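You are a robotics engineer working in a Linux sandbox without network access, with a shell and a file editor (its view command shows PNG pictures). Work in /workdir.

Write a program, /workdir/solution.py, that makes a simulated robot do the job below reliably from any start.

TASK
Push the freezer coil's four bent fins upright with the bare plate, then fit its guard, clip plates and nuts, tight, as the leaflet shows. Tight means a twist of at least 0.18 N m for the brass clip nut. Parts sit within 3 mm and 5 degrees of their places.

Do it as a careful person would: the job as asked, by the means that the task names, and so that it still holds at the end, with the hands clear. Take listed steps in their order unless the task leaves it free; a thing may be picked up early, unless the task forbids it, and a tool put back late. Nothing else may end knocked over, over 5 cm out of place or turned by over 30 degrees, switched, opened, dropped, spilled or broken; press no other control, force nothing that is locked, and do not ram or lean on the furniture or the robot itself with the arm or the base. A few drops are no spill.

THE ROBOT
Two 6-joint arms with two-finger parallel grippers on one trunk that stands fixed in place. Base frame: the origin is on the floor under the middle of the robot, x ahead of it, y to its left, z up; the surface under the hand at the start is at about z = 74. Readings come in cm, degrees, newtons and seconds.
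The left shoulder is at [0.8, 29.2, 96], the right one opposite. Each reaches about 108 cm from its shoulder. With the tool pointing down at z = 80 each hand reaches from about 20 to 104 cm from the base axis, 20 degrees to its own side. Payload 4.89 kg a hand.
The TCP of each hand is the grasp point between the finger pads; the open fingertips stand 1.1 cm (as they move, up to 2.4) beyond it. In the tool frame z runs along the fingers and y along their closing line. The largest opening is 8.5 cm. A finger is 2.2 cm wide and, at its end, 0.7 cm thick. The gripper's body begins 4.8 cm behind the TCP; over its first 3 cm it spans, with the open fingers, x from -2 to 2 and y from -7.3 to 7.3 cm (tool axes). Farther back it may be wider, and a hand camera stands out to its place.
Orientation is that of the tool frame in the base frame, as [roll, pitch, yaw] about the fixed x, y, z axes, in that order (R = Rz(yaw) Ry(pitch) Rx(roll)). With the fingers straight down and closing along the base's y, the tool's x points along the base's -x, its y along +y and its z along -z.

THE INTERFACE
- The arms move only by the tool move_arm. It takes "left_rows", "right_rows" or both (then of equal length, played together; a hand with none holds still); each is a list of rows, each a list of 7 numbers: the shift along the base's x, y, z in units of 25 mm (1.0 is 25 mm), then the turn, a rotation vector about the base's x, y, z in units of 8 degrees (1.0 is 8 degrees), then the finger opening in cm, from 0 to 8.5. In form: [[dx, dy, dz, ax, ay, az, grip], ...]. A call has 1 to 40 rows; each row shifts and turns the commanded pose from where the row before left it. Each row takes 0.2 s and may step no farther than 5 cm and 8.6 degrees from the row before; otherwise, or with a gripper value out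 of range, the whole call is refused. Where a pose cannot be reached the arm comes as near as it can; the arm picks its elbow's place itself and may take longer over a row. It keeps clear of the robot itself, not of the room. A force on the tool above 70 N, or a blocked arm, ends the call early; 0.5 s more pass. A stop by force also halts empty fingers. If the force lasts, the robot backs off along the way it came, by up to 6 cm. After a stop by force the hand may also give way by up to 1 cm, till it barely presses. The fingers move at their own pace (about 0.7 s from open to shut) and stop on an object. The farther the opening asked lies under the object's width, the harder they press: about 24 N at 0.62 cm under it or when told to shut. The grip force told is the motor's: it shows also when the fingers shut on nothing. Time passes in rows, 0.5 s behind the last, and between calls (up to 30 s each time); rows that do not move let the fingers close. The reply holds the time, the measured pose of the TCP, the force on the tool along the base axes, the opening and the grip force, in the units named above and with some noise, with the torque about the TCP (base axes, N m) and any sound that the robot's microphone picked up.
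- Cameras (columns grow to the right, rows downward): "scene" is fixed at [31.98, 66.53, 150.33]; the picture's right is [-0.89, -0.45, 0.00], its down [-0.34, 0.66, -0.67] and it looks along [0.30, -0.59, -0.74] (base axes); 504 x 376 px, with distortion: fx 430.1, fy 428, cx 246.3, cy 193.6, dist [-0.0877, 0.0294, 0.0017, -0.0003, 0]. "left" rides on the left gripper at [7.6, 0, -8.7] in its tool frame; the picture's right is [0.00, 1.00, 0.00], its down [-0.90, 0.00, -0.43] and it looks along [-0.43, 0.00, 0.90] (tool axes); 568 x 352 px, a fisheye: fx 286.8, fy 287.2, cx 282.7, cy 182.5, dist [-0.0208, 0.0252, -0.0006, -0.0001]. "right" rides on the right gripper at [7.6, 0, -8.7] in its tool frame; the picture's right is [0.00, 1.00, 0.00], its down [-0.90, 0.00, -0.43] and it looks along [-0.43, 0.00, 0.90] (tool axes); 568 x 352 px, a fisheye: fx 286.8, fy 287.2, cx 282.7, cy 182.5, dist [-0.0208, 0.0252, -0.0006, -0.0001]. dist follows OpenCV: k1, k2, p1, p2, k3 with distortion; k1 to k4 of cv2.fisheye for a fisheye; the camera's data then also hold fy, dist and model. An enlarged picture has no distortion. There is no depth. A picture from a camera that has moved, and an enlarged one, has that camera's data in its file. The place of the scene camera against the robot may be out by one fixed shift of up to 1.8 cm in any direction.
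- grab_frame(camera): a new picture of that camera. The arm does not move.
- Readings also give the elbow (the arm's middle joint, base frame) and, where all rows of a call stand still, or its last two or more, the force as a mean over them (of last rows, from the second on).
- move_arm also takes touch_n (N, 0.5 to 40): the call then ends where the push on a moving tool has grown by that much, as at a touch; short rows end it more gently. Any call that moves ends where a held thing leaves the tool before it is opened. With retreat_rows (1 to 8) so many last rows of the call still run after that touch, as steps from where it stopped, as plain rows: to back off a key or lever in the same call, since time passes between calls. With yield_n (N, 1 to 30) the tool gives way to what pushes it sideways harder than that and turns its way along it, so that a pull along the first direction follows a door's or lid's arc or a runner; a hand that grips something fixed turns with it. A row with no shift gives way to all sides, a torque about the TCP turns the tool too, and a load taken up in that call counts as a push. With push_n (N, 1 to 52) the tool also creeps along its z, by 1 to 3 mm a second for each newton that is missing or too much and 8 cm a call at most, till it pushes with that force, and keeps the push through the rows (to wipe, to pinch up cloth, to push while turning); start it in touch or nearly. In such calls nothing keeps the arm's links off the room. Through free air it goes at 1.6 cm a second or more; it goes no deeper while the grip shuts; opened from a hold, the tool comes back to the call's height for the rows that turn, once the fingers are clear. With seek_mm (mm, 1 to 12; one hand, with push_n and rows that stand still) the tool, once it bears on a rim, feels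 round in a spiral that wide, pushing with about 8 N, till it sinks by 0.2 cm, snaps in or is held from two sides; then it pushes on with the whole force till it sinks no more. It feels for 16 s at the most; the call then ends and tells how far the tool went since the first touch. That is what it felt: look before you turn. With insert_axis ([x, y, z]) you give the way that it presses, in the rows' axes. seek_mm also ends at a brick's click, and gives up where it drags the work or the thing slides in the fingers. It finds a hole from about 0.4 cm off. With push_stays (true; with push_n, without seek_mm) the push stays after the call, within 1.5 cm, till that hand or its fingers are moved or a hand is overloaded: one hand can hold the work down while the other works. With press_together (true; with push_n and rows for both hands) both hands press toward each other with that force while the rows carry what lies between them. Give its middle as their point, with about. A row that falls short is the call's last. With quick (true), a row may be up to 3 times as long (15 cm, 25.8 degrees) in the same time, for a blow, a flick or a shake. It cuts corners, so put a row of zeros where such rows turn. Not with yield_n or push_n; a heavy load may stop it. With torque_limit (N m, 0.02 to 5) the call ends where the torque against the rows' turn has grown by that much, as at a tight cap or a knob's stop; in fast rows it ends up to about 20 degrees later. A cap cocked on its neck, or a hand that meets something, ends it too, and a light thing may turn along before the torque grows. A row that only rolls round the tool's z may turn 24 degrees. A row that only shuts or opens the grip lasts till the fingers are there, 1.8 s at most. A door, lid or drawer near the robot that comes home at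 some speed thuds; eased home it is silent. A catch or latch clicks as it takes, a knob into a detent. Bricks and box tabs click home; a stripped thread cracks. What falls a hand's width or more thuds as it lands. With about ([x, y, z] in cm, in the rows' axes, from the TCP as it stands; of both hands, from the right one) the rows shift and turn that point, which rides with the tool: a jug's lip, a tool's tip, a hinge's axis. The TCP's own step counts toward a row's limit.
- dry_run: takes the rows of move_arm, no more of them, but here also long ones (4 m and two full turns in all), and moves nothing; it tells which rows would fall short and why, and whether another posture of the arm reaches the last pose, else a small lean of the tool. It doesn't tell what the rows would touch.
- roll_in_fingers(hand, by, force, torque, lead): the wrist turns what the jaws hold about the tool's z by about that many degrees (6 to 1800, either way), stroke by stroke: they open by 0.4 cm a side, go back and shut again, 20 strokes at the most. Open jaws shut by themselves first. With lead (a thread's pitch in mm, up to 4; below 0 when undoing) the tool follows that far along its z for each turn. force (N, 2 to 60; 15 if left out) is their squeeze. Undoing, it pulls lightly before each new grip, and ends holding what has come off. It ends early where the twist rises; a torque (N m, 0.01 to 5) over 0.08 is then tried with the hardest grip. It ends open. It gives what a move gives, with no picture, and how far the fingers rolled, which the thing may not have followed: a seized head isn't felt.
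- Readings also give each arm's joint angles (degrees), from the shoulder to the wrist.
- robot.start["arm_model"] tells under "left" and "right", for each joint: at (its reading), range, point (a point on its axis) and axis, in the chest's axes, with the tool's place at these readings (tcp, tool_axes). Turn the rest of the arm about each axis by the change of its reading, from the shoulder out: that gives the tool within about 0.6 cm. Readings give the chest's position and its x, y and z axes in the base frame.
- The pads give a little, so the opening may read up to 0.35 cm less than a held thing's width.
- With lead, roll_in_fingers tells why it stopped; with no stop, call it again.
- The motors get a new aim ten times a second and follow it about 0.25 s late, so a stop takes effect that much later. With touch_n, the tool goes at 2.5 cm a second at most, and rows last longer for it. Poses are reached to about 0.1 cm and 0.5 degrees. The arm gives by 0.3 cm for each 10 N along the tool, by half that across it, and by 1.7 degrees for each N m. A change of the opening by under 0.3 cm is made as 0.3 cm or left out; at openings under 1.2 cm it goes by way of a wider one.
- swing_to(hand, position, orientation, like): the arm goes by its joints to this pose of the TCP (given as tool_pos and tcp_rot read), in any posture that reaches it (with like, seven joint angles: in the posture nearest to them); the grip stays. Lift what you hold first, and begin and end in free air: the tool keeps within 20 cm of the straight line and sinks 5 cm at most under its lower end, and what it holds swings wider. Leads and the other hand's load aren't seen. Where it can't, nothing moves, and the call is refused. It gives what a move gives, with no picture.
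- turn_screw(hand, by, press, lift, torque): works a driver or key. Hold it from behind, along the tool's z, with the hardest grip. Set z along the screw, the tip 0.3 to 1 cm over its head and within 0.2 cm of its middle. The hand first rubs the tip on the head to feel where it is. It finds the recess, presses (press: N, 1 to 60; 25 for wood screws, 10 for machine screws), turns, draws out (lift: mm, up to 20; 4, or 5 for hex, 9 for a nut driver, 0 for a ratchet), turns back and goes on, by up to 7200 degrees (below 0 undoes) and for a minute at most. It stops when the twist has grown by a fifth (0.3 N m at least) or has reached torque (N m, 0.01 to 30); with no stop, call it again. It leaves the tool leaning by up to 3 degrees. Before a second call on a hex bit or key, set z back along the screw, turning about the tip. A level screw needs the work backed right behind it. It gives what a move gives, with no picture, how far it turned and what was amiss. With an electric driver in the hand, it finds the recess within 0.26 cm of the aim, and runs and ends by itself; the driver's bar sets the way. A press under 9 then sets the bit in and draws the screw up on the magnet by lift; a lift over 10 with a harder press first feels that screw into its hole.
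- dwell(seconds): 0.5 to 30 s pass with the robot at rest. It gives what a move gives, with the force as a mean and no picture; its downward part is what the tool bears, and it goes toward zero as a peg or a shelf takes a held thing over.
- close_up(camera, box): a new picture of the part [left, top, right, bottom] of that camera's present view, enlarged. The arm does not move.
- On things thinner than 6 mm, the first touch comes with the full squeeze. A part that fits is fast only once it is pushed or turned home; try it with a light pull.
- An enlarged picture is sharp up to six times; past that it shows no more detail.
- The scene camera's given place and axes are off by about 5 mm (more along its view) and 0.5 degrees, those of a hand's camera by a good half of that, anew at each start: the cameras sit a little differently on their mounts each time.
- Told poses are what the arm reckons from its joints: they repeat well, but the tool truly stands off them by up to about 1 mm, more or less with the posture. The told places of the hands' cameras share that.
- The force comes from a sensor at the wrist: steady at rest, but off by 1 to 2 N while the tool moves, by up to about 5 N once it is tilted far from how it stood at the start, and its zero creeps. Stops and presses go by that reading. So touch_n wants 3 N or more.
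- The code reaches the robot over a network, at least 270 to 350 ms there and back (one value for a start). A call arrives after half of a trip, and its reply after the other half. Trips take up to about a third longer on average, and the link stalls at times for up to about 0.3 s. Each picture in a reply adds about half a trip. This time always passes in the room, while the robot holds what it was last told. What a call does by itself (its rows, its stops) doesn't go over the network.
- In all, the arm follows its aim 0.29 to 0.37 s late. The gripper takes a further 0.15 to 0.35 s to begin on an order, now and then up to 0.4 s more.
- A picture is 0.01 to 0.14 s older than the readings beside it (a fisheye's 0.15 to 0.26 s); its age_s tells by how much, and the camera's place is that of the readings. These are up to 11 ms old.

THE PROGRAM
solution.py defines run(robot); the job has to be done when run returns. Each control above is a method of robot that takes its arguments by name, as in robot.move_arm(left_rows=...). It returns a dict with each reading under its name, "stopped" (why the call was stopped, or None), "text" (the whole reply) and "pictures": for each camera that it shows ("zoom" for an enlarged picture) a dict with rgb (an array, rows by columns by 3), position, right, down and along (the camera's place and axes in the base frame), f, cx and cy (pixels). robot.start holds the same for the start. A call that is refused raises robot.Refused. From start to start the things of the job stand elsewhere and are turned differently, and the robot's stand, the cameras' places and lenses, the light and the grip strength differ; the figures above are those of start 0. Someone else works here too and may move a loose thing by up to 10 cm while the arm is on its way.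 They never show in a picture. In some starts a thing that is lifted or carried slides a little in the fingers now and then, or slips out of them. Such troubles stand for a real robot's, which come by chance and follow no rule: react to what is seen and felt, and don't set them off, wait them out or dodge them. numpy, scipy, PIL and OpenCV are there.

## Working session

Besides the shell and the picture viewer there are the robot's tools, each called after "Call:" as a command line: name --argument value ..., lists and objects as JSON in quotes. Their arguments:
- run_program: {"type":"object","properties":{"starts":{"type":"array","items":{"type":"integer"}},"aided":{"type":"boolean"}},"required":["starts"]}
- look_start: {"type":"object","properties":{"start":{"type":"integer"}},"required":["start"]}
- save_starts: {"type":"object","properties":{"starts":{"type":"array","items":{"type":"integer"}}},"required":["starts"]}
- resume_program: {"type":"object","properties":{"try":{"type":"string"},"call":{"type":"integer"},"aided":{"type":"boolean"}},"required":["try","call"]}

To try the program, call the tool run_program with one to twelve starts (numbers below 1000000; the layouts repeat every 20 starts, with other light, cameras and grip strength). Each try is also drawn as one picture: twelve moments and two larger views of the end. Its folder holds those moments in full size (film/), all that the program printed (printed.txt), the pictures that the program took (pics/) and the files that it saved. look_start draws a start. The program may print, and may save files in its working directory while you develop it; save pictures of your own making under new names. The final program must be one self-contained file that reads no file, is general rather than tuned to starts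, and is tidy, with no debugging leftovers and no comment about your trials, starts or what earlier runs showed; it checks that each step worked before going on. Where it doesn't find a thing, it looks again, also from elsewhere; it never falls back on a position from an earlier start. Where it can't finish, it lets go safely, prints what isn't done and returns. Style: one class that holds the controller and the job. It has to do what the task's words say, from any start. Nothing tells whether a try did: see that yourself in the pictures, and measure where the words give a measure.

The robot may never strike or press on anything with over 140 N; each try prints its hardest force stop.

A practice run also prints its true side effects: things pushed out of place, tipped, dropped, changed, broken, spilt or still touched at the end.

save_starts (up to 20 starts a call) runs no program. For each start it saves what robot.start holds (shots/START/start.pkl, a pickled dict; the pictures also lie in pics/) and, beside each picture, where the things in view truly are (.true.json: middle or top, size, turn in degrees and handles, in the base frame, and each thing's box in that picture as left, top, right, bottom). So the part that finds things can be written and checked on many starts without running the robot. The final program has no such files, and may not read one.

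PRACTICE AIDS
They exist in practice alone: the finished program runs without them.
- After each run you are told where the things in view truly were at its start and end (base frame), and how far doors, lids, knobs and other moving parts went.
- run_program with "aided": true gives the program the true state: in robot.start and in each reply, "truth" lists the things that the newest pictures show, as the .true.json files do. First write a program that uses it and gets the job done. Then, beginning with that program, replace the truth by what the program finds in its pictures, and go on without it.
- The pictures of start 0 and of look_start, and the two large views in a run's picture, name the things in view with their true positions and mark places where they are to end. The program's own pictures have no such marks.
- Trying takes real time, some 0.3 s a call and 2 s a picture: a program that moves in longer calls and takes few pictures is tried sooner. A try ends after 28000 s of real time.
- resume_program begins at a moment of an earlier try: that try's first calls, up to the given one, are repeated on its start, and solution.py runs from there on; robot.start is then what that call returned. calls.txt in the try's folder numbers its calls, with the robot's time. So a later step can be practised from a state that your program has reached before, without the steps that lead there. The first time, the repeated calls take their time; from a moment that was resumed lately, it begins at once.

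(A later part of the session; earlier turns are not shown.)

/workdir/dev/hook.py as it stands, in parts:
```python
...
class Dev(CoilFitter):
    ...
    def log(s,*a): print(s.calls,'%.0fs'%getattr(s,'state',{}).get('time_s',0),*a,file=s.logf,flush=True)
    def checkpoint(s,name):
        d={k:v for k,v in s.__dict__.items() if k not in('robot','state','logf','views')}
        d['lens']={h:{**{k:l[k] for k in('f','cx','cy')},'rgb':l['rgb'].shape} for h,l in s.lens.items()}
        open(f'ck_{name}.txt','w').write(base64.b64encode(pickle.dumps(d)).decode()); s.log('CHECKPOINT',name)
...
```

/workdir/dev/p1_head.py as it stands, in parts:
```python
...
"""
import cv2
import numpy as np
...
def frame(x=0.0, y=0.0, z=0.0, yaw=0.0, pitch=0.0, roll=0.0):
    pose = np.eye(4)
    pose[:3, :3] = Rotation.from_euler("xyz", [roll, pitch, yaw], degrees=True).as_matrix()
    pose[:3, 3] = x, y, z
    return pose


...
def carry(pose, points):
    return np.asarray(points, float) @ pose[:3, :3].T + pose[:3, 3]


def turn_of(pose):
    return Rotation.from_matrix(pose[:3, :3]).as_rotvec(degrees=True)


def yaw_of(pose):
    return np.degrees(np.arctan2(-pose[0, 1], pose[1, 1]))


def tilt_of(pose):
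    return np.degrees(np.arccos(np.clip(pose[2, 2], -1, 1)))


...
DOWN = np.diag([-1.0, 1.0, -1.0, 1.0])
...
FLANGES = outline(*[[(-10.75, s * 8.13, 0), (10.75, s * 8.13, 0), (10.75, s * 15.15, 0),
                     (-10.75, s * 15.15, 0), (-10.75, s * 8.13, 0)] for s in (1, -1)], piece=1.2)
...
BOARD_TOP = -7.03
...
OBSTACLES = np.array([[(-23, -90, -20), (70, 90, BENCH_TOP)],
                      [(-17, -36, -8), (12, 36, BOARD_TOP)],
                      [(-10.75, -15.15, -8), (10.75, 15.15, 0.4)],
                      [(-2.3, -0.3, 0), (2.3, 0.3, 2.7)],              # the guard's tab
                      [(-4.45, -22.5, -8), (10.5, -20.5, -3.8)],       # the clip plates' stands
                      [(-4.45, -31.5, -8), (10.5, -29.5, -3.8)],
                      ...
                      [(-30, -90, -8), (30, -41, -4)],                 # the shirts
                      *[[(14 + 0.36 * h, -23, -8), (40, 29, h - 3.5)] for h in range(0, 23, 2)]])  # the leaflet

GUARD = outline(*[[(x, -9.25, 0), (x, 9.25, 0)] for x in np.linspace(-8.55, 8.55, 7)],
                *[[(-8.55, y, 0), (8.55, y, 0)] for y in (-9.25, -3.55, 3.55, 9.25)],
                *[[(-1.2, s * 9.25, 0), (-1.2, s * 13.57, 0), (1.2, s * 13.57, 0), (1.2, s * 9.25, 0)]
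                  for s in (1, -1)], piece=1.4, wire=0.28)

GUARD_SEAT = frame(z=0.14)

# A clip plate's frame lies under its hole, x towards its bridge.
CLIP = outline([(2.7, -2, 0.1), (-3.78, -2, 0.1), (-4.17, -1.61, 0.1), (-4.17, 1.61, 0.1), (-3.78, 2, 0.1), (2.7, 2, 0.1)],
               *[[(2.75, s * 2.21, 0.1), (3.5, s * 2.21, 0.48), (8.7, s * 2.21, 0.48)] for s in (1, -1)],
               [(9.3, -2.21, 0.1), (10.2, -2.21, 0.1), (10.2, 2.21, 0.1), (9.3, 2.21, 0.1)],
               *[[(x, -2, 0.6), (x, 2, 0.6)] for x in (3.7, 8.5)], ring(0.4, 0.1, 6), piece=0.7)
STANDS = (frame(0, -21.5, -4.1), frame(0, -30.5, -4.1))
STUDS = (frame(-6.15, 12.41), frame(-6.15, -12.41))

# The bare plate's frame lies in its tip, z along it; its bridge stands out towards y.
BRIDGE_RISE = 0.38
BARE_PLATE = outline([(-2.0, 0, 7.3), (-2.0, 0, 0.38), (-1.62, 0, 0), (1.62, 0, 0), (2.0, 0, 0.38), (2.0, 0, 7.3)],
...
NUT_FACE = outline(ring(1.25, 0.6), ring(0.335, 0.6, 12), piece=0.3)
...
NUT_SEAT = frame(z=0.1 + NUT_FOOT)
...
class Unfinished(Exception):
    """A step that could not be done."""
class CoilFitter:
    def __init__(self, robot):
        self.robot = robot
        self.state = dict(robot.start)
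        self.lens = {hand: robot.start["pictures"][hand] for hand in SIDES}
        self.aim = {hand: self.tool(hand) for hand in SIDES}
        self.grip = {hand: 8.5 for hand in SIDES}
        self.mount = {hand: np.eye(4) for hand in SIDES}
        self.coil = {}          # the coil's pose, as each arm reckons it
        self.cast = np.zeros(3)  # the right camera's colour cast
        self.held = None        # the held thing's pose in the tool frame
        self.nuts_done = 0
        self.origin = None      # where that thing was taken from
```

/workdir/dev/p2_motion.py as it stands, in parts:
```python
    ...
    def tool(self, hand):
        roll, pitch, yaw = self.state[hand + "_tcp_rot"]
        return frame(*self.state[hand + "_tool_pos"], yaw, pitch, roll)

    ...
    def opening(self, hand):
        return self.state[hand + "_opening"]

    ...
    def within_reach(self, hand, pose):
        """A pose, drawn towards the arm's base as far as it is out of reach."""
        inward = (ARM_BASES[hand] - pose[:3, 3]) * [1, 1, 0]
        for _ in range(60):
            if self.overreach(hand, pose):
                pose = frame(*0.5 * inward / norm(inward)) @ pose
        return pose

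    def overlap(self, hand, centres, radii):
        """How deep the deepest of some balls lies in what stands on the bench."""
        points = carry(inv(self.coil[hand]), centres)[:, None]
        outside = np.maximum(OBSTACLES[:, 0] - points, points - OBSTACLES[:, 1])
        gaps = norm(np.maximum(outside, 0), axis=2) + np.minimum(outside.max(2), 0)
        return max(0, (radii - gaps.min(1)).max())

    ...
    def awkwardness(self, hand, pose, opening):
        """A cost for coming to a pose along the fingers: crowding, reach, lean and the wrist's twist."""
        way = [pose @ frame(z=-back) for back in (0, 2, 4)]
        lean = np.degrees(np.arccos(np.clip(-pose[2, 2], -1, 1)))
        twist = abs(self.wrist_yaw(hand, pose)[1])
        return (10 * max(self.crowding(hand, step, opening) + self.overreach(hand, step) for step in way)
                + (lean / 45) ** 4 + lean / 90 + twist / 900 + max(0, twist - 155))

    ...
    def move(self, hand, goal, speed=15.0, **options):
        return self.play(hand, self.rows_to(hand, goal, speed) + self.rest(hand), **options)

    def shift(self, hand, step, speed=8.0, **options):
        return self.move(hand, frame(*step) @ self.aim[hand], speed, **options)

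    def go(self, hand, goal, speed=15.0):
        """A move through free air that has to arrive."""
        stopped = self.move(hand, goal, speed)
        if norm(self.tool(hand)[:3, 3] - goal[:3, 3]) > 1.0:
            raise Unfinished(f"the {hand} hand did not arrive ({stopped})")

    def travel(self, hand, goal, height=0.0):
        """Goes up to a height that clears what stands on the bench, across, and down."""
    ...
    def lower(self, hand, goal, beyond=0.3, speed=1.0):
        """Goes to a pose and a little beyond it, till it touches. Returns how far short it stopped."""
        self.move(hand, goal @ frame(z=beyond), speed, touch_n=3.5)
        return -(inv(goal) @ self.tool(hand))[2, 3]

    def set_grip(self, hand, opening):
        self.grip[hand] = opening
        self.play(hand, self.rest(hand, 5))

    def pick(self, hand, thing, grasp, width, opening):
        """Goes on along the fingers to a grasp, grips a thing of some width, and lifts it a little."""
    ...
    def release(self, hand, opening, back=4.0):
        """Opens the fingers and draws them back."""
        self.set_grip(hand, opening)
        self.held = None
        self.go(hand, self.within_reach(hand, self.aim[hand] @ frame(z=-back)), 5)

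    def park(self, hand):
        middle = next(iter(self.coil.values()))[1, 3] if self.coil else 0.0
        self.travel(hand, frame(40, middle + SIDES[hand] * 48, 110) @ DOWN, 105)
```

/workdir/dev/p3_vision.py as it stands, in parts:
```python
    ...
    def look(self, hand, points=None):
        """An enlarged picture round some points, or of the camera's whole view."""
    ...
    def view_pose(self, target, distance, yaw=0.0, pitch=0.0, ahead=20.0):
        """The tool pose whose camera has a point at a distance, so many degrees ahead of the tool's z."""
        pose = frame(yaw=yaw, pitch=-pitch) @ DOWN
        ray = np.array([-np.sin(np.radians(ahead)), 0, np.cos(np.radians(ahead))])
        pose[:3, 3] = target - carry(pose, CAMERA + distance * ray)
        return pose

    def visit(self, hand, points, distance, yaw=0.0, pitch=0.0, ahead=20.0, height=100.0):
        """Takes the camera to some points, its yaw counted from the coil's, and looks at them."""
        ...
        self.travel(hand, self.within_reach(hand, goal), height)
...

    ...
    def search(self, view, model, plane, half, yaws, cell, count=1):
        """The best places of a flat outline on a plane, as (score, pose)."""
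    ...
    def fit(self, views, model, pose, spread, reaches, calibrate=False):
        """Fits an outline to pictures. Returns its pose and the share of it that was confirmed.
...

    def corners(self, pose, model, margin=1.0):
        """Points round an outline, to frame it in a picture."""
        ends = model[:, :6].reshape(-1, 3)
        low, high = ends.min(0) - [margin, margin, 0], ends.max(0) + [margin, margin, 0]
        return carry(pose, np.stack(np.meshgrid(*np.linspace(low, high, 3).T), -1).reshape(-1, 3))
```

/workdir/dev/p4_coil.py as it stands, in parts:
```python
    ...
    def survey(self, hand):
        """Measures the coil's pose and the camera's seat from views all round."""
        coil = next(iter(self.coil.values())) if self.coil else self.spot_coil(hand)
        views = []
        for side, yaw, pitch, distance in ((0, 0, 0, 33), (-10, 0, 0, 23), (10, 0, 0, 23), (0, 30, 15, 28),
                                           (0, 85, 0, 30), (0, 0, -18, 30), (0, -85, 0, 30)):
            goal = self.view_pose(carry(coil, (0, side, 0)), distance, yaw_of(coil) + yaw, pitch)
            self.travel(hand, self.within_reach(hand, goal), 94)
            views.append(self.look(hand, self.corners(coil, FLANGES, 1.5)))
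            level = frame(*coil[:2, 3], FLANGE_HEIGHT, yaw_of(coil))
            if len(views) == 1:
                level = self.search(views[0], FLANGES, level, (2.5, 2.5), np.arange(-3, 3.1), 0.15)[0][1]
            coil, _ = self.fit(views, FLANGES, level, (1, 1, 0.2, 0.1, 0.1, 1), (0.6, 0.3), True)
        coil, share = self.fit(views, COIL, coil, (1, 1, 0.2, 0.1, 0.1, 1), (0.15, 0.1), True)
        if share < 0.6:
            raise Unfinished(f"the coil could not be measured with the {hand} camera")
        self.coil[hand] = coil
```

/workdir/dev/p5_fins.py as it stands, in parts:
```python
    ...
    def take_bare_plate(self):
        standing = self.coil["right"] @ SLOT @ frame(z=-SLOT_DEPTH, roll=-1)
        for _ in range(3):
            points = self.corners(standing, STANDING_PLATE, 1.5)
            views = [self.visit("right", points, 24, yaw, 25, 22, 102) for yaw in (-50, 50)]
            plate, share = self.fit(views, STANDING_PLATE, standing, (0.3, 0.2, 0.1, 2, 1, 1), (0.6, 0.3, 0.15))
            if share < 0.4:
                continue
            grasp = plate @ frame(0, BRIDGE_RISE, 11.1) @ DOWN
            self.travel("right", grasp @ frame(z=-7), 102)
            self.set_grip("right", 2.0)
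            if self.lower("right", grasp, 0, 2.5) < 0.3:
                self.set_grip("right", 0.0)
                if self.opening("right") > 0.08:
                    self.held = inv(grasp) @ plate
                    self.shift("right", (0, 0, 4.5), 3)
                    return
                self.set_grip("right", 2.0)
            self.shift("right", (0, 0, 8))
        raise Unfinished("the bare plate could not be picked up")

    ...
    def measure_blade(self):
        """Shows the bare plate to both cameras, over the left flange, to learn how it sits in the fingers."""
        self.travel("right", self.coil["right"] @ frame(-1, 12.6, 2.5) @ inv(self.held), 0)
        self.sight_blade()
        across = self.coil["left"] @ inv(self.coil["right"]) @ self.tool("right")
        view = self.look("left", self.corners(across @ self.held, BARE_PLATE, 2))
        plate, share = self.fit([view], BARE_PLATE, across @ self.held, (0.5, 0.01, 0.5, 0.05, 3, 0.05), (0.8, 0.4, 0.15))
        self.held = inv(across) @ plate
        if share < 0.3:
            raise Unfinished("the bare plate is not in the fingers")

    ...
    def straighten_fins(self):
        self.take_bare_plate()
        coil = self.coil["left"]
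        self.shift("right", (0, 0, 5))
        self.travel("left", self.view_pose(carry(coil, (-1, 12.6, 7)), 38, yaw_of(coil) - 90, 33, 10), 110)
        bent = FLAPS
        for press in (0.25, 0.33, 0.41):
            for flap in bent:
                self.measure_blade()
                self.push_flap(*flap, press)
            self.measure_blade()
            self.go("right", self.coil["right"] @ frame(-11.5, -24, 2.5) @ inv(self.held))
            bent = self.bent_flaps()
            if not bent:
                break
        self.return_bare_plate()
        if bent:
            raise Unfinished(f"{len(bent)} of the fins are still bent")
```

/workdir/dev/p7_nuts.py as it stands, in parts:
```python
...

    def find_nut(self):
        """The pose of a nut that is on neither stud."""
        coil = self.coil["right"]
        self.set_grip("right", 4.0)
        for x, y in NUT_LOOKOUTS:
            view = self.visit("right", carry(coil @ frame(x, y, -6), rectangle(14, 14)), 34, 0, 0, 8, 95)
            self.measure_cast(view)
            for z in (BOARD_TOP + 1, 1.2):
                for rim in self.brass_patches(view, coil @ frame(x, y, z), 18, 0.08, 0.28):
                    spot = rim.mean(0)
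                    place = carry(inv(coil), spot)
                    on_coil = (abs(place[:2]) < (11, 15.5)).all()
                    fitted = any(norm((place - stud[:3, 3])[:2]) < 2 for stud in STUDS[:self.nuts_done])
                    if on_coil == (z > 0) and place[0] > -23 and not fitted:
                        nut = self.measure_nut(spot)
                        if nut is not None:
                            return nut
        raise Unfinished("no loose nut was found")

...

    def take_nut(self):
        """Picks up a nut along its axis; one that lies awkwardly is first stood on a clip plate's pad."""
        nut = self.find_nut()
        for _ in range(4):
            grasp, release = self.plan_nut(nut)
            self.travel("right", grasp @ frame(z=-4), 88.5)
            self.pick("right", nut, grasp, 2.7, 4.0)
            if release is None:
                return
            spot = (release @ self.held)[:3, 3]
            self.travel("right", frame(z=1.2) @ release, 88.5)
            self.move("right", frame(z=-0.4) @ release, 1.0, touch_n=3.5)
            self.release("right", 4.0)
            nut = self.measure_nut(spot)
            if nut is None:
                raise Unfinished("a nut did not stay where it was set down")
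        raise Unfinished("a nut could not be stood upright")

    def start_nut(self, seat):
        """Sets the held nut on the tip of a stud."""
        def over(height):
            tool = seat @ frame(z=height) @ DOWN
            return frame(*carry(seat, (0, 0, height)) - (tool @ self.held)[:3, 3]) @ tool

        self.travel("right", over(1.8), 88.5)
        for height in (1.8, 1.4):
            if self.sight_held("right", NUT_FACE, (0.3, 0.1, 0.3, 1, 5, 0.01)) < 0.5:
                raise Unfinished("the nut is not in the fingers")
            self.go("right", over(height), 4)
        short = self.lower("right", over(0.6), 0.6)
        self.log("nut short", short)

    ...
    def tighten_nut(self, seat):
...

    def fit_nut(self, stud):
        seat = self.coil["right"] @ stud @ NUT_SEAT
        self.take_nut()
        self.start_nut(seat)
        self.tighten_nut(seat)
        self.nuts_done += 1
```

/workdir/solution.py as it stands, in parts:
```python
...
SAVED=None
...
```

```bash
cd /workdir && python3 - <<'E'
p='dev/p1_head.py'; s=open(p).read()
s=s.replace('''                      *[[(14 + 0.36 * h, -23, -8), (40, 29, h - 3.5)] for h in range(0, 23, 2)]])  # the leaflet
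''','''                      *[[(14 + 0.36 * h, y, -8), (40, 29, h - 3.5)]    # the leaflet, and where it may reach
                        for y in (-19, -27) for h in range(0, 23, 2)]])
OBSTACLE_WEIGHTS = np.r_[np.ones(len(OBSTACLES) - 12), np.full(12, 0.1)]
''')
s=s.replace('''GUARD_SEAT = frame(z=0.14)
''','''GUARD_SEAT = frame(z=0.14)
GUARD_LOOKOUTS = (frame(0, 31, -6.9), frame(0, 0, 0.14), frame(0, 44, -7.5), frame(-12, 31, -7.2), frame(12, 38, -7.5))
''')
s=s.replace('''STUDS = (frame(-6.15, 12.41), frame(-6.15, -12.41))
''','''STUDS = (frame(-6.15, 12.41), frame(-6.15, -12.41))
CLIP_LOOKOUTS = (frame(0, -26, -4.1), frame(0, -27, BOARD_TOP), frame(-3, -8, 0.1), frame(-3, 8, 0.1),
                 frame(-14, -20, BOARD_TOP), frame(-14, 0, BOARD_TOP), frame(0, 24, BOARD_TOP))
''')
s=s.replace('''        self.cast = np.zeros(3)  # the right camera's colour cast
        self.held = None        # the held thing's pose in the tool frame
        self.nuts_done = 0
        self.origin = None      # where that thing was taken from
''','''        self.bias = {}          # how a single view from above differs from that
        self.cast = np.zeros(3)  # the right camera's colour cast
        self.held = None        # the held thing's pose in the tool frame
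        self.origin = None      # where that thing was taken from
''')
open(p,'w').write(s)

p='dev/p2_motion.py'; s=open(p).read()
s=s.replace("return max(0, (radii - gaps.min(1)).max())","return max(0, ((np.reshape(radii, (-1, 1)) - gaps) * OBSTACLE_WEIGHTS).max())")
s=s.replace("        lean = np.degrees(np.arccos(np.clip(-pose[2, 2], -1, 1)))\n","        lean = 180 - tilt_of(pose)\n")
s=s.replace('''    def park(''','''    def holding(self, hand):
        return self.held is not None and self.opening(hand) > self.grip[hand] + 0.08

    def let_go(self, hand):
        """Sets down what the hand may hold where it was taken from, opens, and goes up."""
        if self.holding(hand):
            self.travel(hand, frame(z=3) @ self.origin @ inv(self.held), 89)
            self.move(hand, frame(z=-4) @ self.aim[hand], 1.5, touch_n=3.5)
        if self.held is not None:
            self.set_grip(hand, self.opening(hand) + 1.4)
            self.held = None
        self.move(hand, self.within_reach(hand, frame(z=6) @ self.aim[hand] @ frame(z=-2)), 5)

    def park(''')
open(p,'w').write(s)

p='dev/p3_vision.py'; s=open(p).read()
s=s.replace('''    def corners(''','''    def candidates(self, hand, model, lookouts, yaws, cell, least):
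        """Yields the poses at which a flat thing is seen, looking at one place after another."""
        for lookout in lookouts:
            plane = self.coil[hand] @ lookout
            view = self.visit(hand, self.corners(plane, model, 14), 40, 0, -10, 12, 100)
            for _, pose in self.search(view, model, plane, (14, 14), yaws, cell, 4):
                pose, share = self.fit([view], model, pose, (1, 1, 0.5, 3, 3, 3), (0.8, 0.5, 0.3, 0.15))
                if share > least:
                    yield pose

    def sight_held(self, hand, model, spread):
        """Corrects the held thing's place in the fingers."""
        pose = self.tool(hand) @ self.held
        view = self.look(hand, self.corners(pose, model))
        pose, share = self.fit([view], model, pose, spread, (0.5, 0.25, 0.1))
        if share < 0.5 or not self.holding(hand):
            raise Unfinished("a part slipped in the fingers")
        self.held = inv(view["tool"]) @ pose

    def corners(''')
open(p,'w').write(s)

p='dev/p4_coil.py'; s=open(p).read()
s=s.replace('''        self.coil[hand] = coil
''','''        self.coil[hand] = coil
        self.bias[hand] = inv(self.slide_coil(views[0])[0]) @ coil

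    def slide_coil(self, view):
        return self.fit([view], FLANGES, self.coil[view["hand"]], (0.5, 0.5, 0.001, 0.001, 0.001, 1), (0.3, 0.15, 0.1))

    def check_coil(self, hand):
        """Follows the coil if it has shifted since it was measured."""
        coil, share = self.slide_coil(self.visit(hand, self.corners(self.coil[hand], FLANGES, 1.5), 33, height=94))
        if share > 0.5:
            self.coil[hand] = coil @ self.bias[hand]
        else:
            self.survey(hand)
''')
open(p,'w').write(s)

p='dev/p5_fins.py'; s=open(p).read()
s=s.replace('''frame(-1, 12.6, 2.5) @ inv(self.held), 0)''','''frame(-2, 12.6, 2.2, pitch=-10, roll=8) @ inv(self.held))''')
s=s.replace('''                    self.held = inv(grasp) @ plate
''','''                    self.held, self.origin = inv(grasp) @ plate, plate
''')
s=s.replace("self.travel(\"left\", self.view_pose(carry(coil, (-1, 12.6, 7)), 38, yaw_of(coil) - 90, 33, 10), 110)","watch = self.view_pose(carry(coil, (-1, 12.6, 7)), 38, yaw_of(coil) - 90, 33, 10)\n        self.travel(\"left\", self.within_reach(\"left\", watch), 110)")
open(p,'w').write(s)

p='dev/p7_nuts.py'; s=open(p).read()
s=s.replace('''    def find_nut(self):
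        """The pose of a nut that is on neither stud."""''','''    def find_nut(self, taken):
        """The pose of a nut that is not on one of the taken studs."""''').replace("STUDS[:self.nuts_done]","taken")
s=s.replace("def take_nut(self):","def take_nut(self, taken):").replace("nut = self.find_nut()","nut = self.find_nut(taken)")
s=s.replace('''            if self.sight_held("right", NUT_FACE, (0.3, 0.1, 0.3, 1, 5, 0.01)) < 0.5:
                raise Unfinished("the nut is not in the fingers")
''','''            self.sight_held("right", NUT_FACE, (0.3, 0.1, 0.3, 1, 5, 0.01))
''')
a=s.index("    def fit_nut(self, stud)")
s=s[:a]+'''    def fit_nut(self, number):
        self.check_coil("right")
        seat = self.coil["right"] @ STUDS[number] @ NUT_SEAT
        self.take_nut(STUDS[:number])
        self.start_nut(seat)
        self.tighten_nut(seat)

'''
open(p,'w').write(s)
E
cat > dev/p6_parts.py <<'E'
    # ---- The guard and the clip plates

    def seated(self, hand, model, seat, distance):
        """Whether the camera sees a part in its seat."""
        view = self.visit(hand, self.corners(seat, model), distance, 0, -10, 12, 90)
        pose, share = self.fit([view], model, seat, (0.5, 0.5, 0.5, 2, 2, 2), (0.5, 0.25, 0.1))
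        error = inv(seat) @ pose
        return share > 0.4 and norm(error[:2, 3]) < 0.22 and abs(error[2, 3]) < 0.3 and norm(turn_of(error)) < 2.5

    def set_part(self, hand, model, seat, heights, spread, opening):
        """Carries the held part over its seat, sights it at falling heights, and sets it down."""
        self.sight_held(hand, model, spread)
        self.travel(hand, seat @ frame(z=heights[0]) @ inv(self.held), 88.5)
        for height in heights[1:]:
            self.sight_held(hand, model, spread)
            self.go(hand, seat @ frame(z=height) @ inv(self.held), 4)
        short = self.lower(hand, seat @ inv(self.held))
        self.log("short", short)
        if short > 0.35:
            self.shift(hand, (0, 0, 1.5), 3)
            raise Unfinished("a part met something above its seat")
        self.release(hand, opening, 5)

    def fit_guard(self):
        self.check_coil("left")
        guard = next(self.candidates("left", GUARD, GUARD_LOOKOUTS, np.arange(-90, 90, 2.0), 0.2, 0.6), None)
        if guard is None:
            raise Unfinished("the guard was not found")
        hold = min((frame(z=2.9, yaw=turn) @ DOWN for turn in (90, -90)),
                   key=lambda hold: self.awkwardness("left", guard @ hold, 2.4))
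        self.travel("left", guard @ hold @ frame(z=-6), 95)
        guard, share = self.fit([self.look("left")], GUARD, guard, (1, 1, 0.5, 3, 3, 3), (0.5, 0.25, 0.1))
        if share < 0.7:
            raise Unfinished("the guard is no longer where it was seen")
        self.set_grip("left", 2.4)
        self.go("left", guard @ hold @ frame(z=-3))
        self.pick("left", guard, guard @ hold, 0.4, 2.4)
        seat = min((self.coil["left"] @ GUARD_SEAT @ frame(yaw=turn) for turn in (0, 180)),
                   key=lambda seat: abs(yaw_of(seat @ hold) - yaw_of(self.aim["left"])))
        self.set_part("left", GUARD, seat, (1.8, 1.1, 1.0), (0.2, 0.5, 0.5, 3, 1, 1), 2.4)
        if not self.seated("left", GUARD, seat, 28):
            raise Unfinished("the guard does not sit in its place")

    def find_clip(self, number):
        """The pose of a clip plate that is not yet on a stud."""
        def close_up(clip):
            view = self.visit("right", self.corners(clip, CLIP, 2), 24, 0, -10, 12, 95)
            clip, share = self.fit([view], CLIP, clip, (0.3, 0.3, 0.2, 1, 1, 3), (0.5, 0.25, 0.1))
            return clip if share > 0.55 else None

        coil = self.coil["right"]
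        seen = self.candidates("right", CLIP, CLIP_LOOKOUTS, np.arange(-180, 180, 3.0), 0.15, 0.45)
        for clip in chain([coil @ STANDS[number]], seen):
            if all(norm((inv(coil @ stud) @ clip)[:3, 3]) > 1 for stud in STUDS[:number]):
                clip = close_up(clip)
                if clip is not None:
                    return clip
        raise Unfinished("no loose clip plate was found")

    def fit_clip(self, number):
        self.check_coil("right")
        clip = self.find_clip(number)
        hold = min((frame(3.7, 0, 2.1, turn) @ DOWN for turn in (0, 180)),
                   key=lambda hold: self.awkwardness("right", clip @ hold, 5.6))
        self.travel("right", clip @ hold @ frame(z=-6))
        clip, share = self.fit([self.look("right", self.corners(clip, CLIP))], CLIP, clip, (0.1, 0.1, 0.05, 0.5, 0.5, 1), (0.3, 0.1))
        if share < 0.5:
            raise Unfinished("a clip plate is no longer where it was seen")
        self.set_grip("right", 5.6)
        self.go("right", clip @ hold @ frame(z=-2))
        self.pick("right", clip, clip @ hold, 4.4, 5.6)
        seat = self.coil["right"] @ STUDS[number]
        self.set_part("right", CLIP, seat, (2.0, 1.4), (0.3, 0.1, 0.3, 1, 4, 1), 4.9)
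        if not self.seated("right", CLIP, seat, 22):
            raise Unfinished("a clip plate does not sit in its place")

E
sed -i 's/^import cv2$/from itertools import chain\n\nimport cv2/' dev/p1_head.py
cat > dev/p8_job.py <<'E'
    # ---- The job

    def persist(self, hand, step, *arguments):
        """Does a step; after a mishap the hand lets go and the step begins again with a fresh look."""
        for tries_left in reversed(range(5)):
            try:
                return step(*arguments)
            except Unfinished as mishap:
                print("mishap:", mishap, self.calls)
                self.log("MISHAP", mishap)
                self.let_go(hand)
                if not tries_left:
                    raise

E
cat > /tmp/full.py <<'E'

def run(robot):
    s=Dev(robot,SAVED)
    try:
        s.park('right'); s.survey('left'); s.park('left'); s.survey('right'); s.checkpoint('survey')
        s.straighten_fins(); s.park('right'); s.checkpoint('fins')
        s.persist('left',s.fit_guard); s.park('left'); s.checkpoint('guard')
        for k in(0,1): s.persist('right',s.fit_clip,k)
        s.checkpoint('clips')
        for k in(0,1): s.persist('right',s.fit_nut,k); s.checkpoint(f'nut{k}')
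        s.park('right'); print('DONE',s.calls,s.state['time_s'])
    except Unfinished as e: print('UNFINISHED',e,s.calls)
E
dev/build.sh /tmp/full.py
```

```text
(no output)
```

Call:
run_program --starts '[43,45,47,54,55,57,59,48]'

```text
start 43: the program ran to its end; ended at 1143 s after 494 calls; force stops 0; side effects: none; picture: runs/015_start43/film.png
truly, at the start (base frame, cm): wire guard middle [70.3, 33.4, 76.2], turned 82.0 degrees; padded clip plate middle [76.3, -21.5, 78.0], turned 4.0 degrees; padded clip plate middle [76.8, -30.5, 78.0], turned 4.0 degrees; brass clip nut middle [68.4, -26.9, 75.7], turned -3.0 degrees; brass clip nut middle [61.6, -34.8, 75.7], turned 48.0 degrees; standing bare plate middle [62.3, -31.1, 82.1], turned 94.0 degrees; first bent freezer fin middle [67.2, 4.2, 80.7], turned to 22.0 degrees (shut 0.0, open 33.0); third bent freezer fin middle [68.8, -2.1, 80.7], turned to 22.0 degrees (shut 0.0, open 33.0); second bent freezer fin middle [76.1, 1.3, 80.7], turned to 22.0 degrees (shut 0.0, open 33.0); folded work shirt middle [75.9, -57.5, 76.9], turned -85.0 degrees; freezer coil middle [71.9, -0.2, 78.9], turned -86.0 degrees; folded work shirt middle [77.6, -56.9, 74.9], turned -88.0 degrees; fourth bent freezer fin middle [75.8, -5.3, 80.7], turned to 22.0 degrees (shut 0.0, open 33.0); green kit board middle [69.4, -0.4, 76.2], turned -86.0 degrees
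truly, at the end (base frame, cm): wire guard middle [71.9, -0.2, 83.2], turned 94.0 degrees; padded clip plate middle [67.8, 11.8, 82.2], turned 4.0 degrees; padded clip plate middle [69.5, -13.0, 82.2], turned 4.0 degrees; brass clip nut middle [64.9, 11.7, 82.9], turned -64.0 degrees; brass clip nut middle [72.6, -12.6, 83.4], turned -28.0 degrees; first bent freezer fin middle [67.1, 4.4, 80.7], turned to -0.3 degrees (shut 0.0, open 33.0); second bent freezer fin middle [76.0, 1.0, 80.7], turned to -0.2 degrees (shut 0.0, open 33.0); third bent freezer fin middle [68.7, -2.5, 80.7], turned to -0.1 degrees (shut 0.0, open 33.0); freezer coil middle [71.8, -0.3, 78.9], turned -86.0 degrees; fourth bent freezer fin middle [75.7, -5.0, 80.7], turned to 0.0 degrees (shut 0.0, open 33.0); green kit board middle [69.4, -0.4, 76.2], turned -86.0 degrees
truly, parts that move: first bent freezer fin turns from 0 (shut) to 33 (open) degrees: 22 at the start, -0.3 to 22 on the way, -0.3 at the end; third bent freezer fin turns from 0 (shut) to 33 (open) degrees: 22 at the start, -0.1 to 22 on the way, -0.1 at the end; second bent freezer fin turns from 0 (shut) to 33 (open) degrees: 22 at the start, -0.2 to 22 on the way, -0.2 at the end; fourth bent freezer fin turns from 0 (shut) to 33 (open) degrees: 22 at the start, 0 to 22 on the way, 0 at the end
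mishap: a part was missed or slipped out of the fingers 189
mishap: a part slipped in the fingers 210
mishap: a nut did not stay where it was set down 342
mishap: no loose nut was found 381
mishap: no loose nut was found 417
mishap: no loose nut was found 454
mishap: no loose nut was found 493
UNFINISHED no loose nut was found 494

start 45: the program ran to its end; ended at 1260 s after 529 calls; force stops 0; side effects: none; picture: runs/015_start45/film.png
truly, at the start (base frame, cm): wire guard middle [57.8, 27.5, 76.2], turned -7.0 degrees; padded clip plate middle [57.3, -20.9, 78.0], turned -7.0 degrees; padded clip plate middle [56.2, -29.9, 78.0], turned -7.0 degrees; brass clip nut middle [39.7, 6.1, 75.2], turned 72.0 degrees; brass clip nut middle [39.3, -22.6, 75.7], turned -117.0 degrees; first bent freezer fin middle [53.2, 6.0, 80.7], turned to 22.0 degrees (shut 0.0, open 33.0); second bent freezer fin middle [61.4, 1.5, 80.7], turned to 22.0 degrees (shut 0.0, open 33.0); third bent freezer fin middle [53.6, -0.5, 80.7], turned to 22.0 degrees (shut 0.0, open 33.0); standing bare plate middle [41.8, -27.8, 82.1], turned 83.0 degrees; freezer coil middle [57.0, 0.8, 78.9], turned -97.0 degrees; fourth bent freezer fin middle [59.9, -4.9, 80.7], turned to 22.0 degrees (shut 0.0, open 33.0); green kit board middle [54.5, 1.1, 76.2], turned -97.0 degrees; folded work shirt middle [50.2, -56.2, 76.9], turned -96.0 degrees; folded work shirt middle [52.0, -55.9, 74.9], turned -98.0 degrees; freezer coil leaflet middle [84.5, -0.2, 87.3], turned -95.0 degrees
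truly, at the end (base frame, cm): wire guard middle [57.0, 0.7, 83.2], turned -97.0 degrees; padded clip plate middle [55.4, 13.4, 82.2], turned -7.0 degrees; padded clip plate middle [52.2, -11.2, 82.2], turned -7.0 degrees; brass clip nut middle [55.2, -11.6, 83.4], turned 98.0 degrees; brass clip nut middle [52.5, 13.8, 82.9], turned 171.0 degrees; first bent freezer fin middle [53.2, 6.3, 80.7], turned to -0.1 degrees (shut 0.0, open 33.0); second bent freezer fin middle [61.3, 1.2, 80.7], turned to 0.0 degrees (shut 0.0, open 33.0); third bent freezer fin middle [53.5, -0.8, 80.7], turned to -0.1 degrees (shut 0.0, open 33.0); freezer coil middle [57.0, 0.8, 78.9], turned -97.0 degrees; fourth bent freezer fin middle [59.9, -4.6, 80.7], turned to -0.1 degrees (shut 0.0, open 33.0); green kit board middle [54.5, 1.1, 76.2], turned -97.0 degrees; freezer coil leaflet middle [84.5, -0.2, 87.3], turned -95.0 degrees
truly, parts that move: first bent freezer fin turns from 0 (shut) to 33 (open) degrees: 22 at the start, -0.1 to 22 on the way, -0.1 at the end; second bent freezer fin turns from 0 (shut) to 33 (open) degrees: 22 at the start, 0 to 22 on the way, 0 at the end; third bent freezer fin turns from 0 (shut) to 33 (open) degrees: 22 at the start, -0.1 to 22 on the way, -0.1 at the end; fourth bent freezer fin turns from 0 (shut) to 33 (open) degrees: 22 at the start, -0.1 to 22 on the way, -0.1 at the end
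mishap: a nut could not be stood upright 304
mishap: no loose nut was found 384
mishap: no loose nut was found 420
mishap: no loose nut was found 457
mishap: no loose nut was found 492
mishap: no loose nut was found 528
UNFINISHED no loose nut was found 529

start 47: the program ran to its end; ended at 761 s after 382 calls; force stops 0; side effects: none; picture: runs/015_start47/film.png
truly, at the start (base frame, cm): wire guard middle [43.3, 54.4, 76.2], turned 7.0 degrees; padded clip plate middle [51.3, -0.1, 78.0], turned 9.0 degrees; padded clip plate middle [52.6, -9.0, 78.0], turned 9.0 degrees; brass clip nut middle [33.9, -7.1, 75.7], turned 84.0 degrees; brass clip nut middle [28.0, 4.3, 75.3], turned 102.0 degrees; standing bare plate middle [38.3, -10.9, 82.1], turned 99.0 degrees; fourth bent freezer fin middle [49.4, 16.0, 80.7], turned to 22.0 degrees (shut 0.0, open 33.0); third bent freezer fin middle [42.1, 18.5, 80.7], turned to 22.0 degrees (shut 0.0, open 33.0); second bent freezer fin middle [49.0, 22.6, 80.7], turned to 22.0 degrees (shut 0.0, open 33.0); first bent freezer fin middle [39.9, 24.6, 80.7], turned to 22.0 degrees (shut 0.0, open 33.0); freezer coil middle [45.0, 20.7, 78.9], turned -81.0 degrees; green kit board middle [42.6, 20.3, 76.2], turned -81.0 degrees; freezer coil leaflet middle [73.2, 20.9, 87.3], turned -78.0 degrees
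truly, at the end (base frame, cm): wire guard middle [45.0, 20.7, 83.2], turned -81.0 degrees; padded clip plate middle [40.0, 32.5, 82.2], turned 9.0 degrees; padded clip plate middle [53.4, -9.0, 78.5], turned 5.0 degrees; brass clip nut middle [33.9, -7.1, 75.7], turned 84.0 degrees; brass clip nut middle [28.0, 4.3, 75.3], turned 102.0 degrees; standing bare plate middle [38.3, -10.9, 82.1], turned 99.0 degrees; fourth bent freezer fin middle [49.3, 16.3, 80.7], turned to -1.1 degrees (shut 0.0, open 33.0); folded work shirt middle [54.1, -36.0, 76.9], turned -80.0 degrees; folded work shirt middle [55.7, -35.3, 74.9], turned -83.0 degrees; third bent freezer fin middle [42.1, 18.2, 80.7], turned to -0.8 degrees (shut 0.0, open 33.0); green kit board middle [42.6, 20.3, 76.2], turned -81.0 degrees; second bent freezer fin middle [49.1, 22.3, 80.7], turned to 0.1 degrees (shut 0.0, open 33.0); freezer coil middle [45.0, 20.7, 78.9], turned -81.0 degrees; freezer coil leaflet middle [73.2, 20.9, 87.3], turned -78.0 degrees; short return bend middle [49.7, 75.7, 76.7], turned -81.0 degrees; short return bend middle [48.6, 83.2, 76.7], turned -81.0 degrees
truly, parts that move: fourth bent freezer fin turns from 0 (shut) to 33 (open) degrees: 22 at the start, -1.1 to 22 on the way, -1.1 at the end; third bent freezer fin turns from 0 (shut) to 33 (open) degrees: 22 at the start, -0.8 to 22 on the way, -0.8 at the end; second bent freezer fin turns from 0 (shut) to 33 (open) degrees: 22 at the start, 0.1 to 22 on the way, 0.1 at the end; first bent freezer fin turns from 0 (shut) to 33 (open) degrees: 22 at the start, 0 to 22 on the way, -0 at the end
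mishap: a part met something above its seat 199
mishap: a part met something above its seat 255
mishap: a part met something above its seat 284
mishap: a part met something above its seat 312
mishap: a part met something above its seat 341
mishap: a part met something above its seat 376
UNFINISHED a part met something above its seat 382

start 54: the program ran to its end; ended at 1130 s after 463 calls; force stops 0; side effects: none; picture: runs/015_start54/film.png
truly, at the start (base frame, cm): wire guard middle [81.9, 31.8, 76.2], turned -171.0 degrees; padded clip plate middle [75.1, -25.7, 78.0], turned -11.0 degrees; padded clip plate middle [73.4, -34.5, 78.0], turned -11.0 degrees; brass clip nut middle [59.8, -8.9, 75.7], turned 24.0 degrees; brass clip nut middle [54.7, -21.7, 75.2], turned 95.0 degrees; standing bare plate middle [59.3, -31.5, 82.1], turned 79.0 degrees; first bent freezer fin middle [72.8, 1.4, 80.7], turned to 22.0 degrees (shut 0.0, open 33.0); folded work shirt middle [65.7, -60.4, 76.9], turned -100.0 degrees; folded work shirt middle [67.5, -60.3, 74.9], turned -102.0 degrees; third bent freezer fin middle [72.8, -5.1, 80.7], turned to 22.0 degrees (shut 0.0, open 33.0); freezer coil middle [76.3, -4.0, 78.9], turned -101.0 degrees
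truly, at the end (base frame, cm): wire guard middle [76.2, -4.1, 83.2], turned -101.0 degrees; padded clip plate middle [75.5, 8.7, 82.2], turned -11.0 degrees; padded clip plate middle [70.8, -15.6, 82.2], turned -11.0 degrees; brass clip nut middle [72.6, 9.3, 82.9], turned -9.0 degrees; brass clip nut middle [73.9, -16.3, 83.4], turned 113.0 degrees; first bent freezer fin middle [72.8, 1.7, 80.7], turned to -0.1 degrees (shut 0.0, open 33.0); third bent freezer fin middle [72.7, -5.4, 80.7], turned to 0.0 degrees (shut 0.0, open 33.0); second bent freezer fin middle [80.6, -3.9, 80.7], turned to -0.9 degrees (shut 0.0, open 33.0); freezer coil middle [76.3, -4.0, 78.9], turned -101.0 degrees; fourth bent freezer fin middle [78.8, -9.6, 80.7], turned to 0.0 degrees (shut 0.0, open 33.0); green kit board middle [73.8, -3.5, 76.2], turned -101.0 degrees
truly, parts that move: first bent freezer fin turns from 0 (shut) to 33 (open) degrees: 22 at the start, -0.1 to 22 on the way, -0.1 at the end; third bent freezer fin turns from 0 (shut) to 33 (open) degrees: 22 at the start, 0 to 22 on the way, 0 at the end; second bent freezer fin turns from 0 (shut) to 33 (open) degrees: 22 at the start, -0.9 to 22 on the way, -0.9 at the end; fourth bent freezer fin turns from 0 (shut) to 33 (open) degrees: 22 at the start, 0 to 22 on the way, 0 at the end
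mishap: a nut did not stay where it was set down 316
mishap: no loose nut was found 352
mishap: no loose nut was found 390
mishap: no loose nut was found 426
mishap: no loose nut was found 462
UNFINISHED no loose nut was found 463

start 55: the program ran to its end; ended at 912 s after 484 calls; force stops 0; side effects: none; picture: runs/015_start55/film.png
truly, at the start (base frame, cm): wire guard middle [52.1, 28.6, 76.2], turned 68.0 degrees; padded clip plate middle [72.2, -22.7, 78.0], turned 14.0 degrees; padded clip plate middle [74.4, -31.4, 78.0], turned 14.0 degrees; brass clip nut middle [72.6, -27.2, 75.7], turned -159.0 degrees; brass clip nut middle [46.7, -9.3, 75.3], turned -80.0 degrees; standing bare plate middle [60.2, -34.6, 82.1], turned 104.0 degrees; first bent freezer fin middle [58.7, 1.0, 80.7], turned to 22.0 degrees (shut 0.0, open 33.0); third bent freezer fin middle [61.4, -4.9, 80.7], turned to 22.0 degrees (shut 0.0, open 33.0); second bent freezer fin middle [68.0, -0.2, 80.7], turned to 22.0 degrees (shut 0.0, open 33.0); freezer coil middle [64.2, -2.5, 78.9], turned -76.0 degrees; fourth bent freezer fin middle [68.9, -6.8, 80.7], turned to 22.0 degrees (shut 0.0, open 33.0); green kit board middle [61.8, -3.1, 76.2], turned -76.0 degrees; folded work shirt middle [78.2, -58.2, 76.9], turned -75.0 degrees; folded work shirt middle [79.7, -57.3, 74.9], turned -78.0 degrees; freezer coil leaflet middle [88.4, 2.0, 87.3], turned -79.0 degrees
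truly, at the end (base frame, cm): wire guard middle [64.3, -2.6, 83.2], turned 104.0 degrees; padded clip plate middle [58.2, 8.7, 82.2], turned 14.0 degrees; padded clip plate middle [64.1, -15.2, 82.2], turned 14.0 degrees; brass clip nut middle [72.6, -27.2, 75.7], turned -159.0 degrees; brass clip nut middle [46.7, -9.3, 75.3], turned -80.0 degrees; third bent freezer fin middle [61.5, -5.2, 80.7], turned to -1.0 degrees (shut 0.0, open 33.0); fourth bent freezer fin middle [68.8, -6.5, 80.7], turned to -0.7 degrees (shut 0.0, open 33.0); second bent freezer fin middle [68.1, -0.5, 80.7], turned to 0.1 degrees (shut 0.0, open 33.0); first bent freezer fin middle [58.7, 1.3, 80.7], turned to 0.5 degrees (shut 0.0, open 33.0); freezer coil middle [64.2, -2.5, 78.9], turned -76.0 degrees; green kit board middle [61.8, -3.1, 76.2], turned -76.0 degrees; freezer coil leaflet middle [88.4, 2.0, 87.3], turned -79.0 degrees; standing bare plate middle [60.2, -34.6, 82.1], turned 104.0 degrees; short return bend middle [64.0, 52.7, 76.7], turned -76.0 degrees; short return bend middle [62.2, 60.1, 76.7], turned -76.0 degrees
truly, parts that move: first bent freezer fin turns from 0 (shut) to 33 (open) degrees: 22 at the start, 0.5 to 22 on the way, 0.5 at the end; third bent freezer fin turns from 0 (shut) to 33 (open) degrees: 22 at the start, -1 to 22 on the way, -1 at the end; second bent freezer fin turns from 0 (shut) to 33 (open) degrees: 22 at the start, 0.1 to 22 on the way, 0.1 at the end; fourth bent freezer fin turns from 0 (shut) to 33 (open) degrees: 22 at the start, -0.7 to 22 on the way, -0.7 at the end
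mishap: a part met something above its seat 225
mishap: a part slipped in the fingers 251
mishap: no loose clip plate was found 372
mishap: a clip plate is no longer where it was seen 440
mishap: a clip plate is no longer where it was seen 483
UNFINISHED a clip plate is no longer where it was seen 484

start 57: the program ran to its end; ended at 1187 s after 480 calls; force stops 0; side effects: none; picture: runs/015_start57/film.png
truly, at the start (base frame, cm): wire guard middle [41.9, 31.8, 76.2], turned 8.0 degrees; padded clip plate middle [54.0, -15.1, 78.0], turned 8.0 degrees; padded clip plate middle [55.2, -24.0, 78.0], turned 8.0 degrees; brass clip nut middle [47.2, -21.3, 75.7], turned 94.0 degrees; brass clip nut middle [65.8, -23.6, 75.3], turned 101.0 degrees; folded work shirt middle [56.3, -51.0, 76.9], turned -81.0 degrees; folded work shirt middle [57.9, -50.2, 74.9], turned -84.0 degrees; second bent freezer fin middle [52.1, 7.7, 80.7], turned to 22.0 degrees (shut 0.0, open 33.0); first bent freezer fin middle [43.0, 9.9, 80.7], turned to 22.0 degrees (shut 0.0, open 33.0); fourth bent freezer fin middle [52.3, 1.1, 80.7], turned to 22.0 degrees (shut 0.0, open 33.0); third bent freezer fin middle [45.1, 3.7, 80.7], turned to 22.0 degrees (shut 0.0, open 33.0); freezer coil middle [48.1, 5.8, 78.9], turned -82.0 degrees; standing bare plate middle [40.8, -25.7, 82.1], turned 98.0 degrees; freezer coil leaflet middle [74.9, 8.5, 87.3], turned -72.0 degrees; blue work shirt middle [96.7, -28.9, 77.5], its own corners (two of the hem, then the upper outer ends) [[97.8, -14.8, 74.2], [99.7, -37.0, 74.1], [103.2, -28.9, 74.2], [94.7, -20.4, 77.9]], the middle of its top edge [101.1, -24.9, 76.6], 15% lying open; green kit board middle [45.6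, 5.5, 76.2], turned -82.0 degrees
truly, at the end (base frame, cm): wire guard middle [48.0, 5.9, 83.2], turned -82.0 degrees; padded clip plate middle [43.1, 17.7, 82.2], turned 8.0 degrees; padded clip plate middle [46.6, -6.9, 82.2], turned 8.0 degrees; brass clip nut middle [40.3, 17.3, 82.9], turned 6.0 degrees; brass clip nut middle [49.8, -6.4, 83.4], turned 105.0 degrees; first bent freezer fin middle [42.9, 10.2, 80.7], turned to 0.0 degrees (shut 0.0, open 33.0); short return bend middle [53.6, 60.8, 76.7], turned -82.0 degrees; second bent freezer fin middle [52.1, 7.4, 80.7], turned to 0.1 degrees (shut 0.0, open 33.0); short return bend middle [52.5, 68.3, 76.7], turned -82.0 degrees; third bent freezer fin middle [45.1, 3.4, 80.7], turned to -0.9 degrees (shut 0.0, open 33.0); short return bend middle [59.0, 61.6, 76.7], turned -82.0 degrees; freezer coil middle [48.0, 5.8, 78.9], turned -82.0 degrees; short return bend middle [58.0, 69.1, 76.7], turned -82.0 degrees; fourth bent freezer fin middle [52.2, 1.4, 80.7], turned to -0.7 degrees (shut 0.0, open 33.0); tall crossover bend middle [64.0, 66.1, 77.6], turned -82.0 degrees; green kit board middle [45.6, 5.5, 76.2], turned -82.0 degrees
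truly, parts that move: second bent freezer fin turns from 0 (shut) to 33 (open) degrees: 22 at the start, 0.1 to 22 on the way, 0.1 at the end; first bent freezer fin turns from 0 (shut) to 33 (open) degrees: 22 at the start, 0 to 22 on the way, 0 at the end; fourth bent freezer fin turns from 0 (shut) to 33 (open) degrees: 22 at the start, -0.7 to 22 on the way, -0.7 at the end; third bent freezer fin turns from 0 (shut) to 33 (open) degrees: 22 at the start, -0.9 to 22 on the way, -0.9 at the end
mishap: a part met something above its seat 220
mishap: a part met something above its seat 248
mishap: the fingers met something on their way to a part 346
mishap: the fingers met something on their way to a part 370
mishap: a nut did not stay where it was set down 409
mishap: no loose nut was found 445
mishap: no loose nut was found 479
UNFINISHED no loose nut was found 480

start 59: the program ran to its end; ended at 845 s after 429 calls; force stops 0; side effects: none; picture: runs/015_start59/film.png
truly, at the start (base frame, cm): wire guard middle [51.7, 26.5, 76.2], turned 10.0 degrees; padded clip plate middle [65.5, -19.9, 78.0], turned 10.0 degrees; padded clip plate middle [67.0, -28.8, 78.0], turned 10.0 degrees; brass clip nut middle [83.8, -19.8, 74.8], turned -166.0 degrees; brass clip nut middle [44.1, -4.5, 75.7], turned 178.0 degrees; standing bare plate middle [52.7, -31.0, 82.1], turned 100.0 degrees; folded work shirt middle [69.1, -55.7, 76.9], turned -79.0 degrees; folded work shirt middle [70.7, -54.9, 74.9], turned -81.0 degrees; first bent freezer fin middle [53.6, 4.6, 80.7], turned to 22.0 degrees (shut 0.0, open 33.0); second bent freezer fin middle [62.7, 2.7, 80.7], turned to 22.0 degrees (shut 0.0, open 33.0); third bent freezer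 fin middle [55.9, -1.5, 80.7], turned to 22.0 degrees (shut 0.0, open 33.0); freezer coil middle [58.8, 0.7, 78.9], turned -80.0 degrees; fourth bent freezer fin middle [63.2, -3.9, 80.7], turned to 22.0 degrees (shut 0.0, open 33.0); freezer coil leaflet middle [83.9, 9.9, 87.3], turned -87.0 degrees; green kit board middle [56.3, 0.3, 76.2], turned -80.0 degrees
truly, at the end (base frame, cm): wire guard middle [58.8, 0.7, 83.2], turned -80.0 degrees; padded clip plate middle [55.8, 6.6, 82.4], turned 19.0 degrees; padded clip plate middle [53.6, 12.4, 82.2], turned 9.0 degrees; brass clip nut middle [83.8, -19.8, 74.8], turned -166.0 degrees; brass clip nut middle [44.1, -4.5, 75.7], turned 178.0 degrees; first bent freezer fin middle [53.5, 4.9, 80.7], turned to -0.6 degrees (shut 0.0, open 33.0); second bent freezer fin middle [62.8, 2.5, 80.7], turned to 0.0 degrees (shut 0.0, open 33.0); third bent freezer fin middle [55.9, -1.8, 80.7], turned to -0.5 degrees (shut 0.0, open 33.0); freezer coil middle [58.8, 0.7, 78.9], turned -80.0 degrees; fourth bent freezer fin middle [63.1, -3.6, 80.7], turned to -0.0 degrees (shut 0.0, open 33.0); green kit board middle [56.3, 0.3, 76.2], turned -80.0 degrees; freezer coil leaflet middle [83.9, 9.9, 87.3], turned -87.0 degrees; standing bare plate middle [52.7, -31.0, 82.1], turned 100.0 degrees; short return bend middle [62.2, 55.9, 76.7], turned -80.0 degrees; short return bend middle [60.9, 63.3, 76.7], turned -80.0 degrees; short return bend middle [67.6, 56.8, 76.7], turned -80.0 degrees
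truly, parts that move: first bent freezer fin turns from 0 (shut) to 33 (open) degrees: 22 at the start, -0.6 to 22 on the way, -0.6 at the end; second bent freezer fin turns from 0 (shut) to 33 (open) degrees: 22 at the start, 0 to 22 on the way, 0 at the end; third bent freezer fin turns from 0 (shut) to 33 (open) degrees: 22 at the start, -0.5 to 22 on the way, -0.5 at the end; fourth bent freezer fin turns from 0 (shut) to 33 (open) degrees: 22 at the start, 0 to 22 on the way, -0 at the end
mishap: the right hand did not arrive (stopped in row 12 (right hand): the held thing left the tool; the commanded pose is now the measured one) 184
mishap: the fingers met something on their way to a part 258
mishap: the fingers met something on their way to a part 306
mishap: the fingers met something on their way to a part 348
mishap: the fingers met something on their way to a part 383
mishap: a part was missed or slipped out of the fingers 427
UNFINISHED a part was missed or slipped out of the fingers 429

start 48: the program ran to its end; ended at 1090 s after 333 calls; force stops 0; side effects: none; picture: runs/015_start48/film.png
truly, at the start (base frame, cm): wire guard middle [80.6, 28.1, 76.2], turned -13.0 degrees; padded clip plate middle [74.9, -20.0, 78.0], turned -13.0 degrees; padded clip plate middle [72.8, -28.7, 78.0], turned -13.0 degrees; brass clip nut middle [70.0, -32.6, 75.7], turned -153.0 degrees; brass clip nut middle [58.5, -8.8, 75.7], turned 50.0 degrees; standing bare plate middle [58.8, -25.1, 82.1], turned 77.0 degrees; first bent freezer fin middle [73.7, 7.2, 80.7], turned to 22.0 degrees (shut 0.0, open 33.0); third bent freezer fin middle [73.4, 0.8, 80.7], turned to 22.0 degrees (shut 0.0, open 33.0); second bent freezer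 fin middle [81.4, 2.0, 80.7], turned to 22.0 degrees (shut 0.0, open 33.0); freezer coil middle [76.9, 1.7, 78.9], turned -103.0 degrees; folded work shirt middle [64.0, -54.3, 76.9], turned -102.0 degrees; fourth bent freezer fin middle [79.2, -4.3, 80.7], turned to 22.0 degrees (shut 0.0, open 33.0); folded work shirt middle [65.8, -54.2, 74.9], turned -105.0 degrees; green kit board middle [74.5, 2.2, 76.2], turned -103.0 degrees
truly, at the end (base frame, cm): wire guard middle [76.9, 1.8, 83.2], turned -104.0 degrees; padded clip plate middle [76.7, 14.5, 82.2], turned -14.0 degrees; padded clip plate middle [70.9, -9.6, 82.2], turned -14.0 degrees; brass clip nut middle [68.1, -8.9, 82.9], turned 168.0 degrees; brass clip nut middle [73.9, 15.2, 82.9], turned 8.0 degrees; standing bare plate middle [58.9, -25.1, 82.1], turned 77.0 degrees; folded work shirt middle [64.0, -54.3, 76.9], turned -102.0 degrees; folded work shirt middle [65.8, -54.2, 74.9], turned -105.0 degrees
truly, parts that move: first bent freezer fin turns from 0 (shut) to 33 (open) degrees: 22 at the start, 0 to 22 on the way, 0 at the end; third bent freezer fin turns from 0 (shut) to 33 (open) degrees: 22 at the start, -0.2 to 22 on the way, -0.2 at the end; second bent freezer fin turns from 0 (shut) to 33 (open) degrees: 22 at the start, -0 to 22 on the way, -0 at the end; fourth bent freezer fin turns from 0 (shut) to 33 (open) degrees: 22 at the start, -0.1 to 22 on the way, -0.1 at the end
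mishap: a part was missed or slipped out of the fingers 244
DONE 333 1089.7
```

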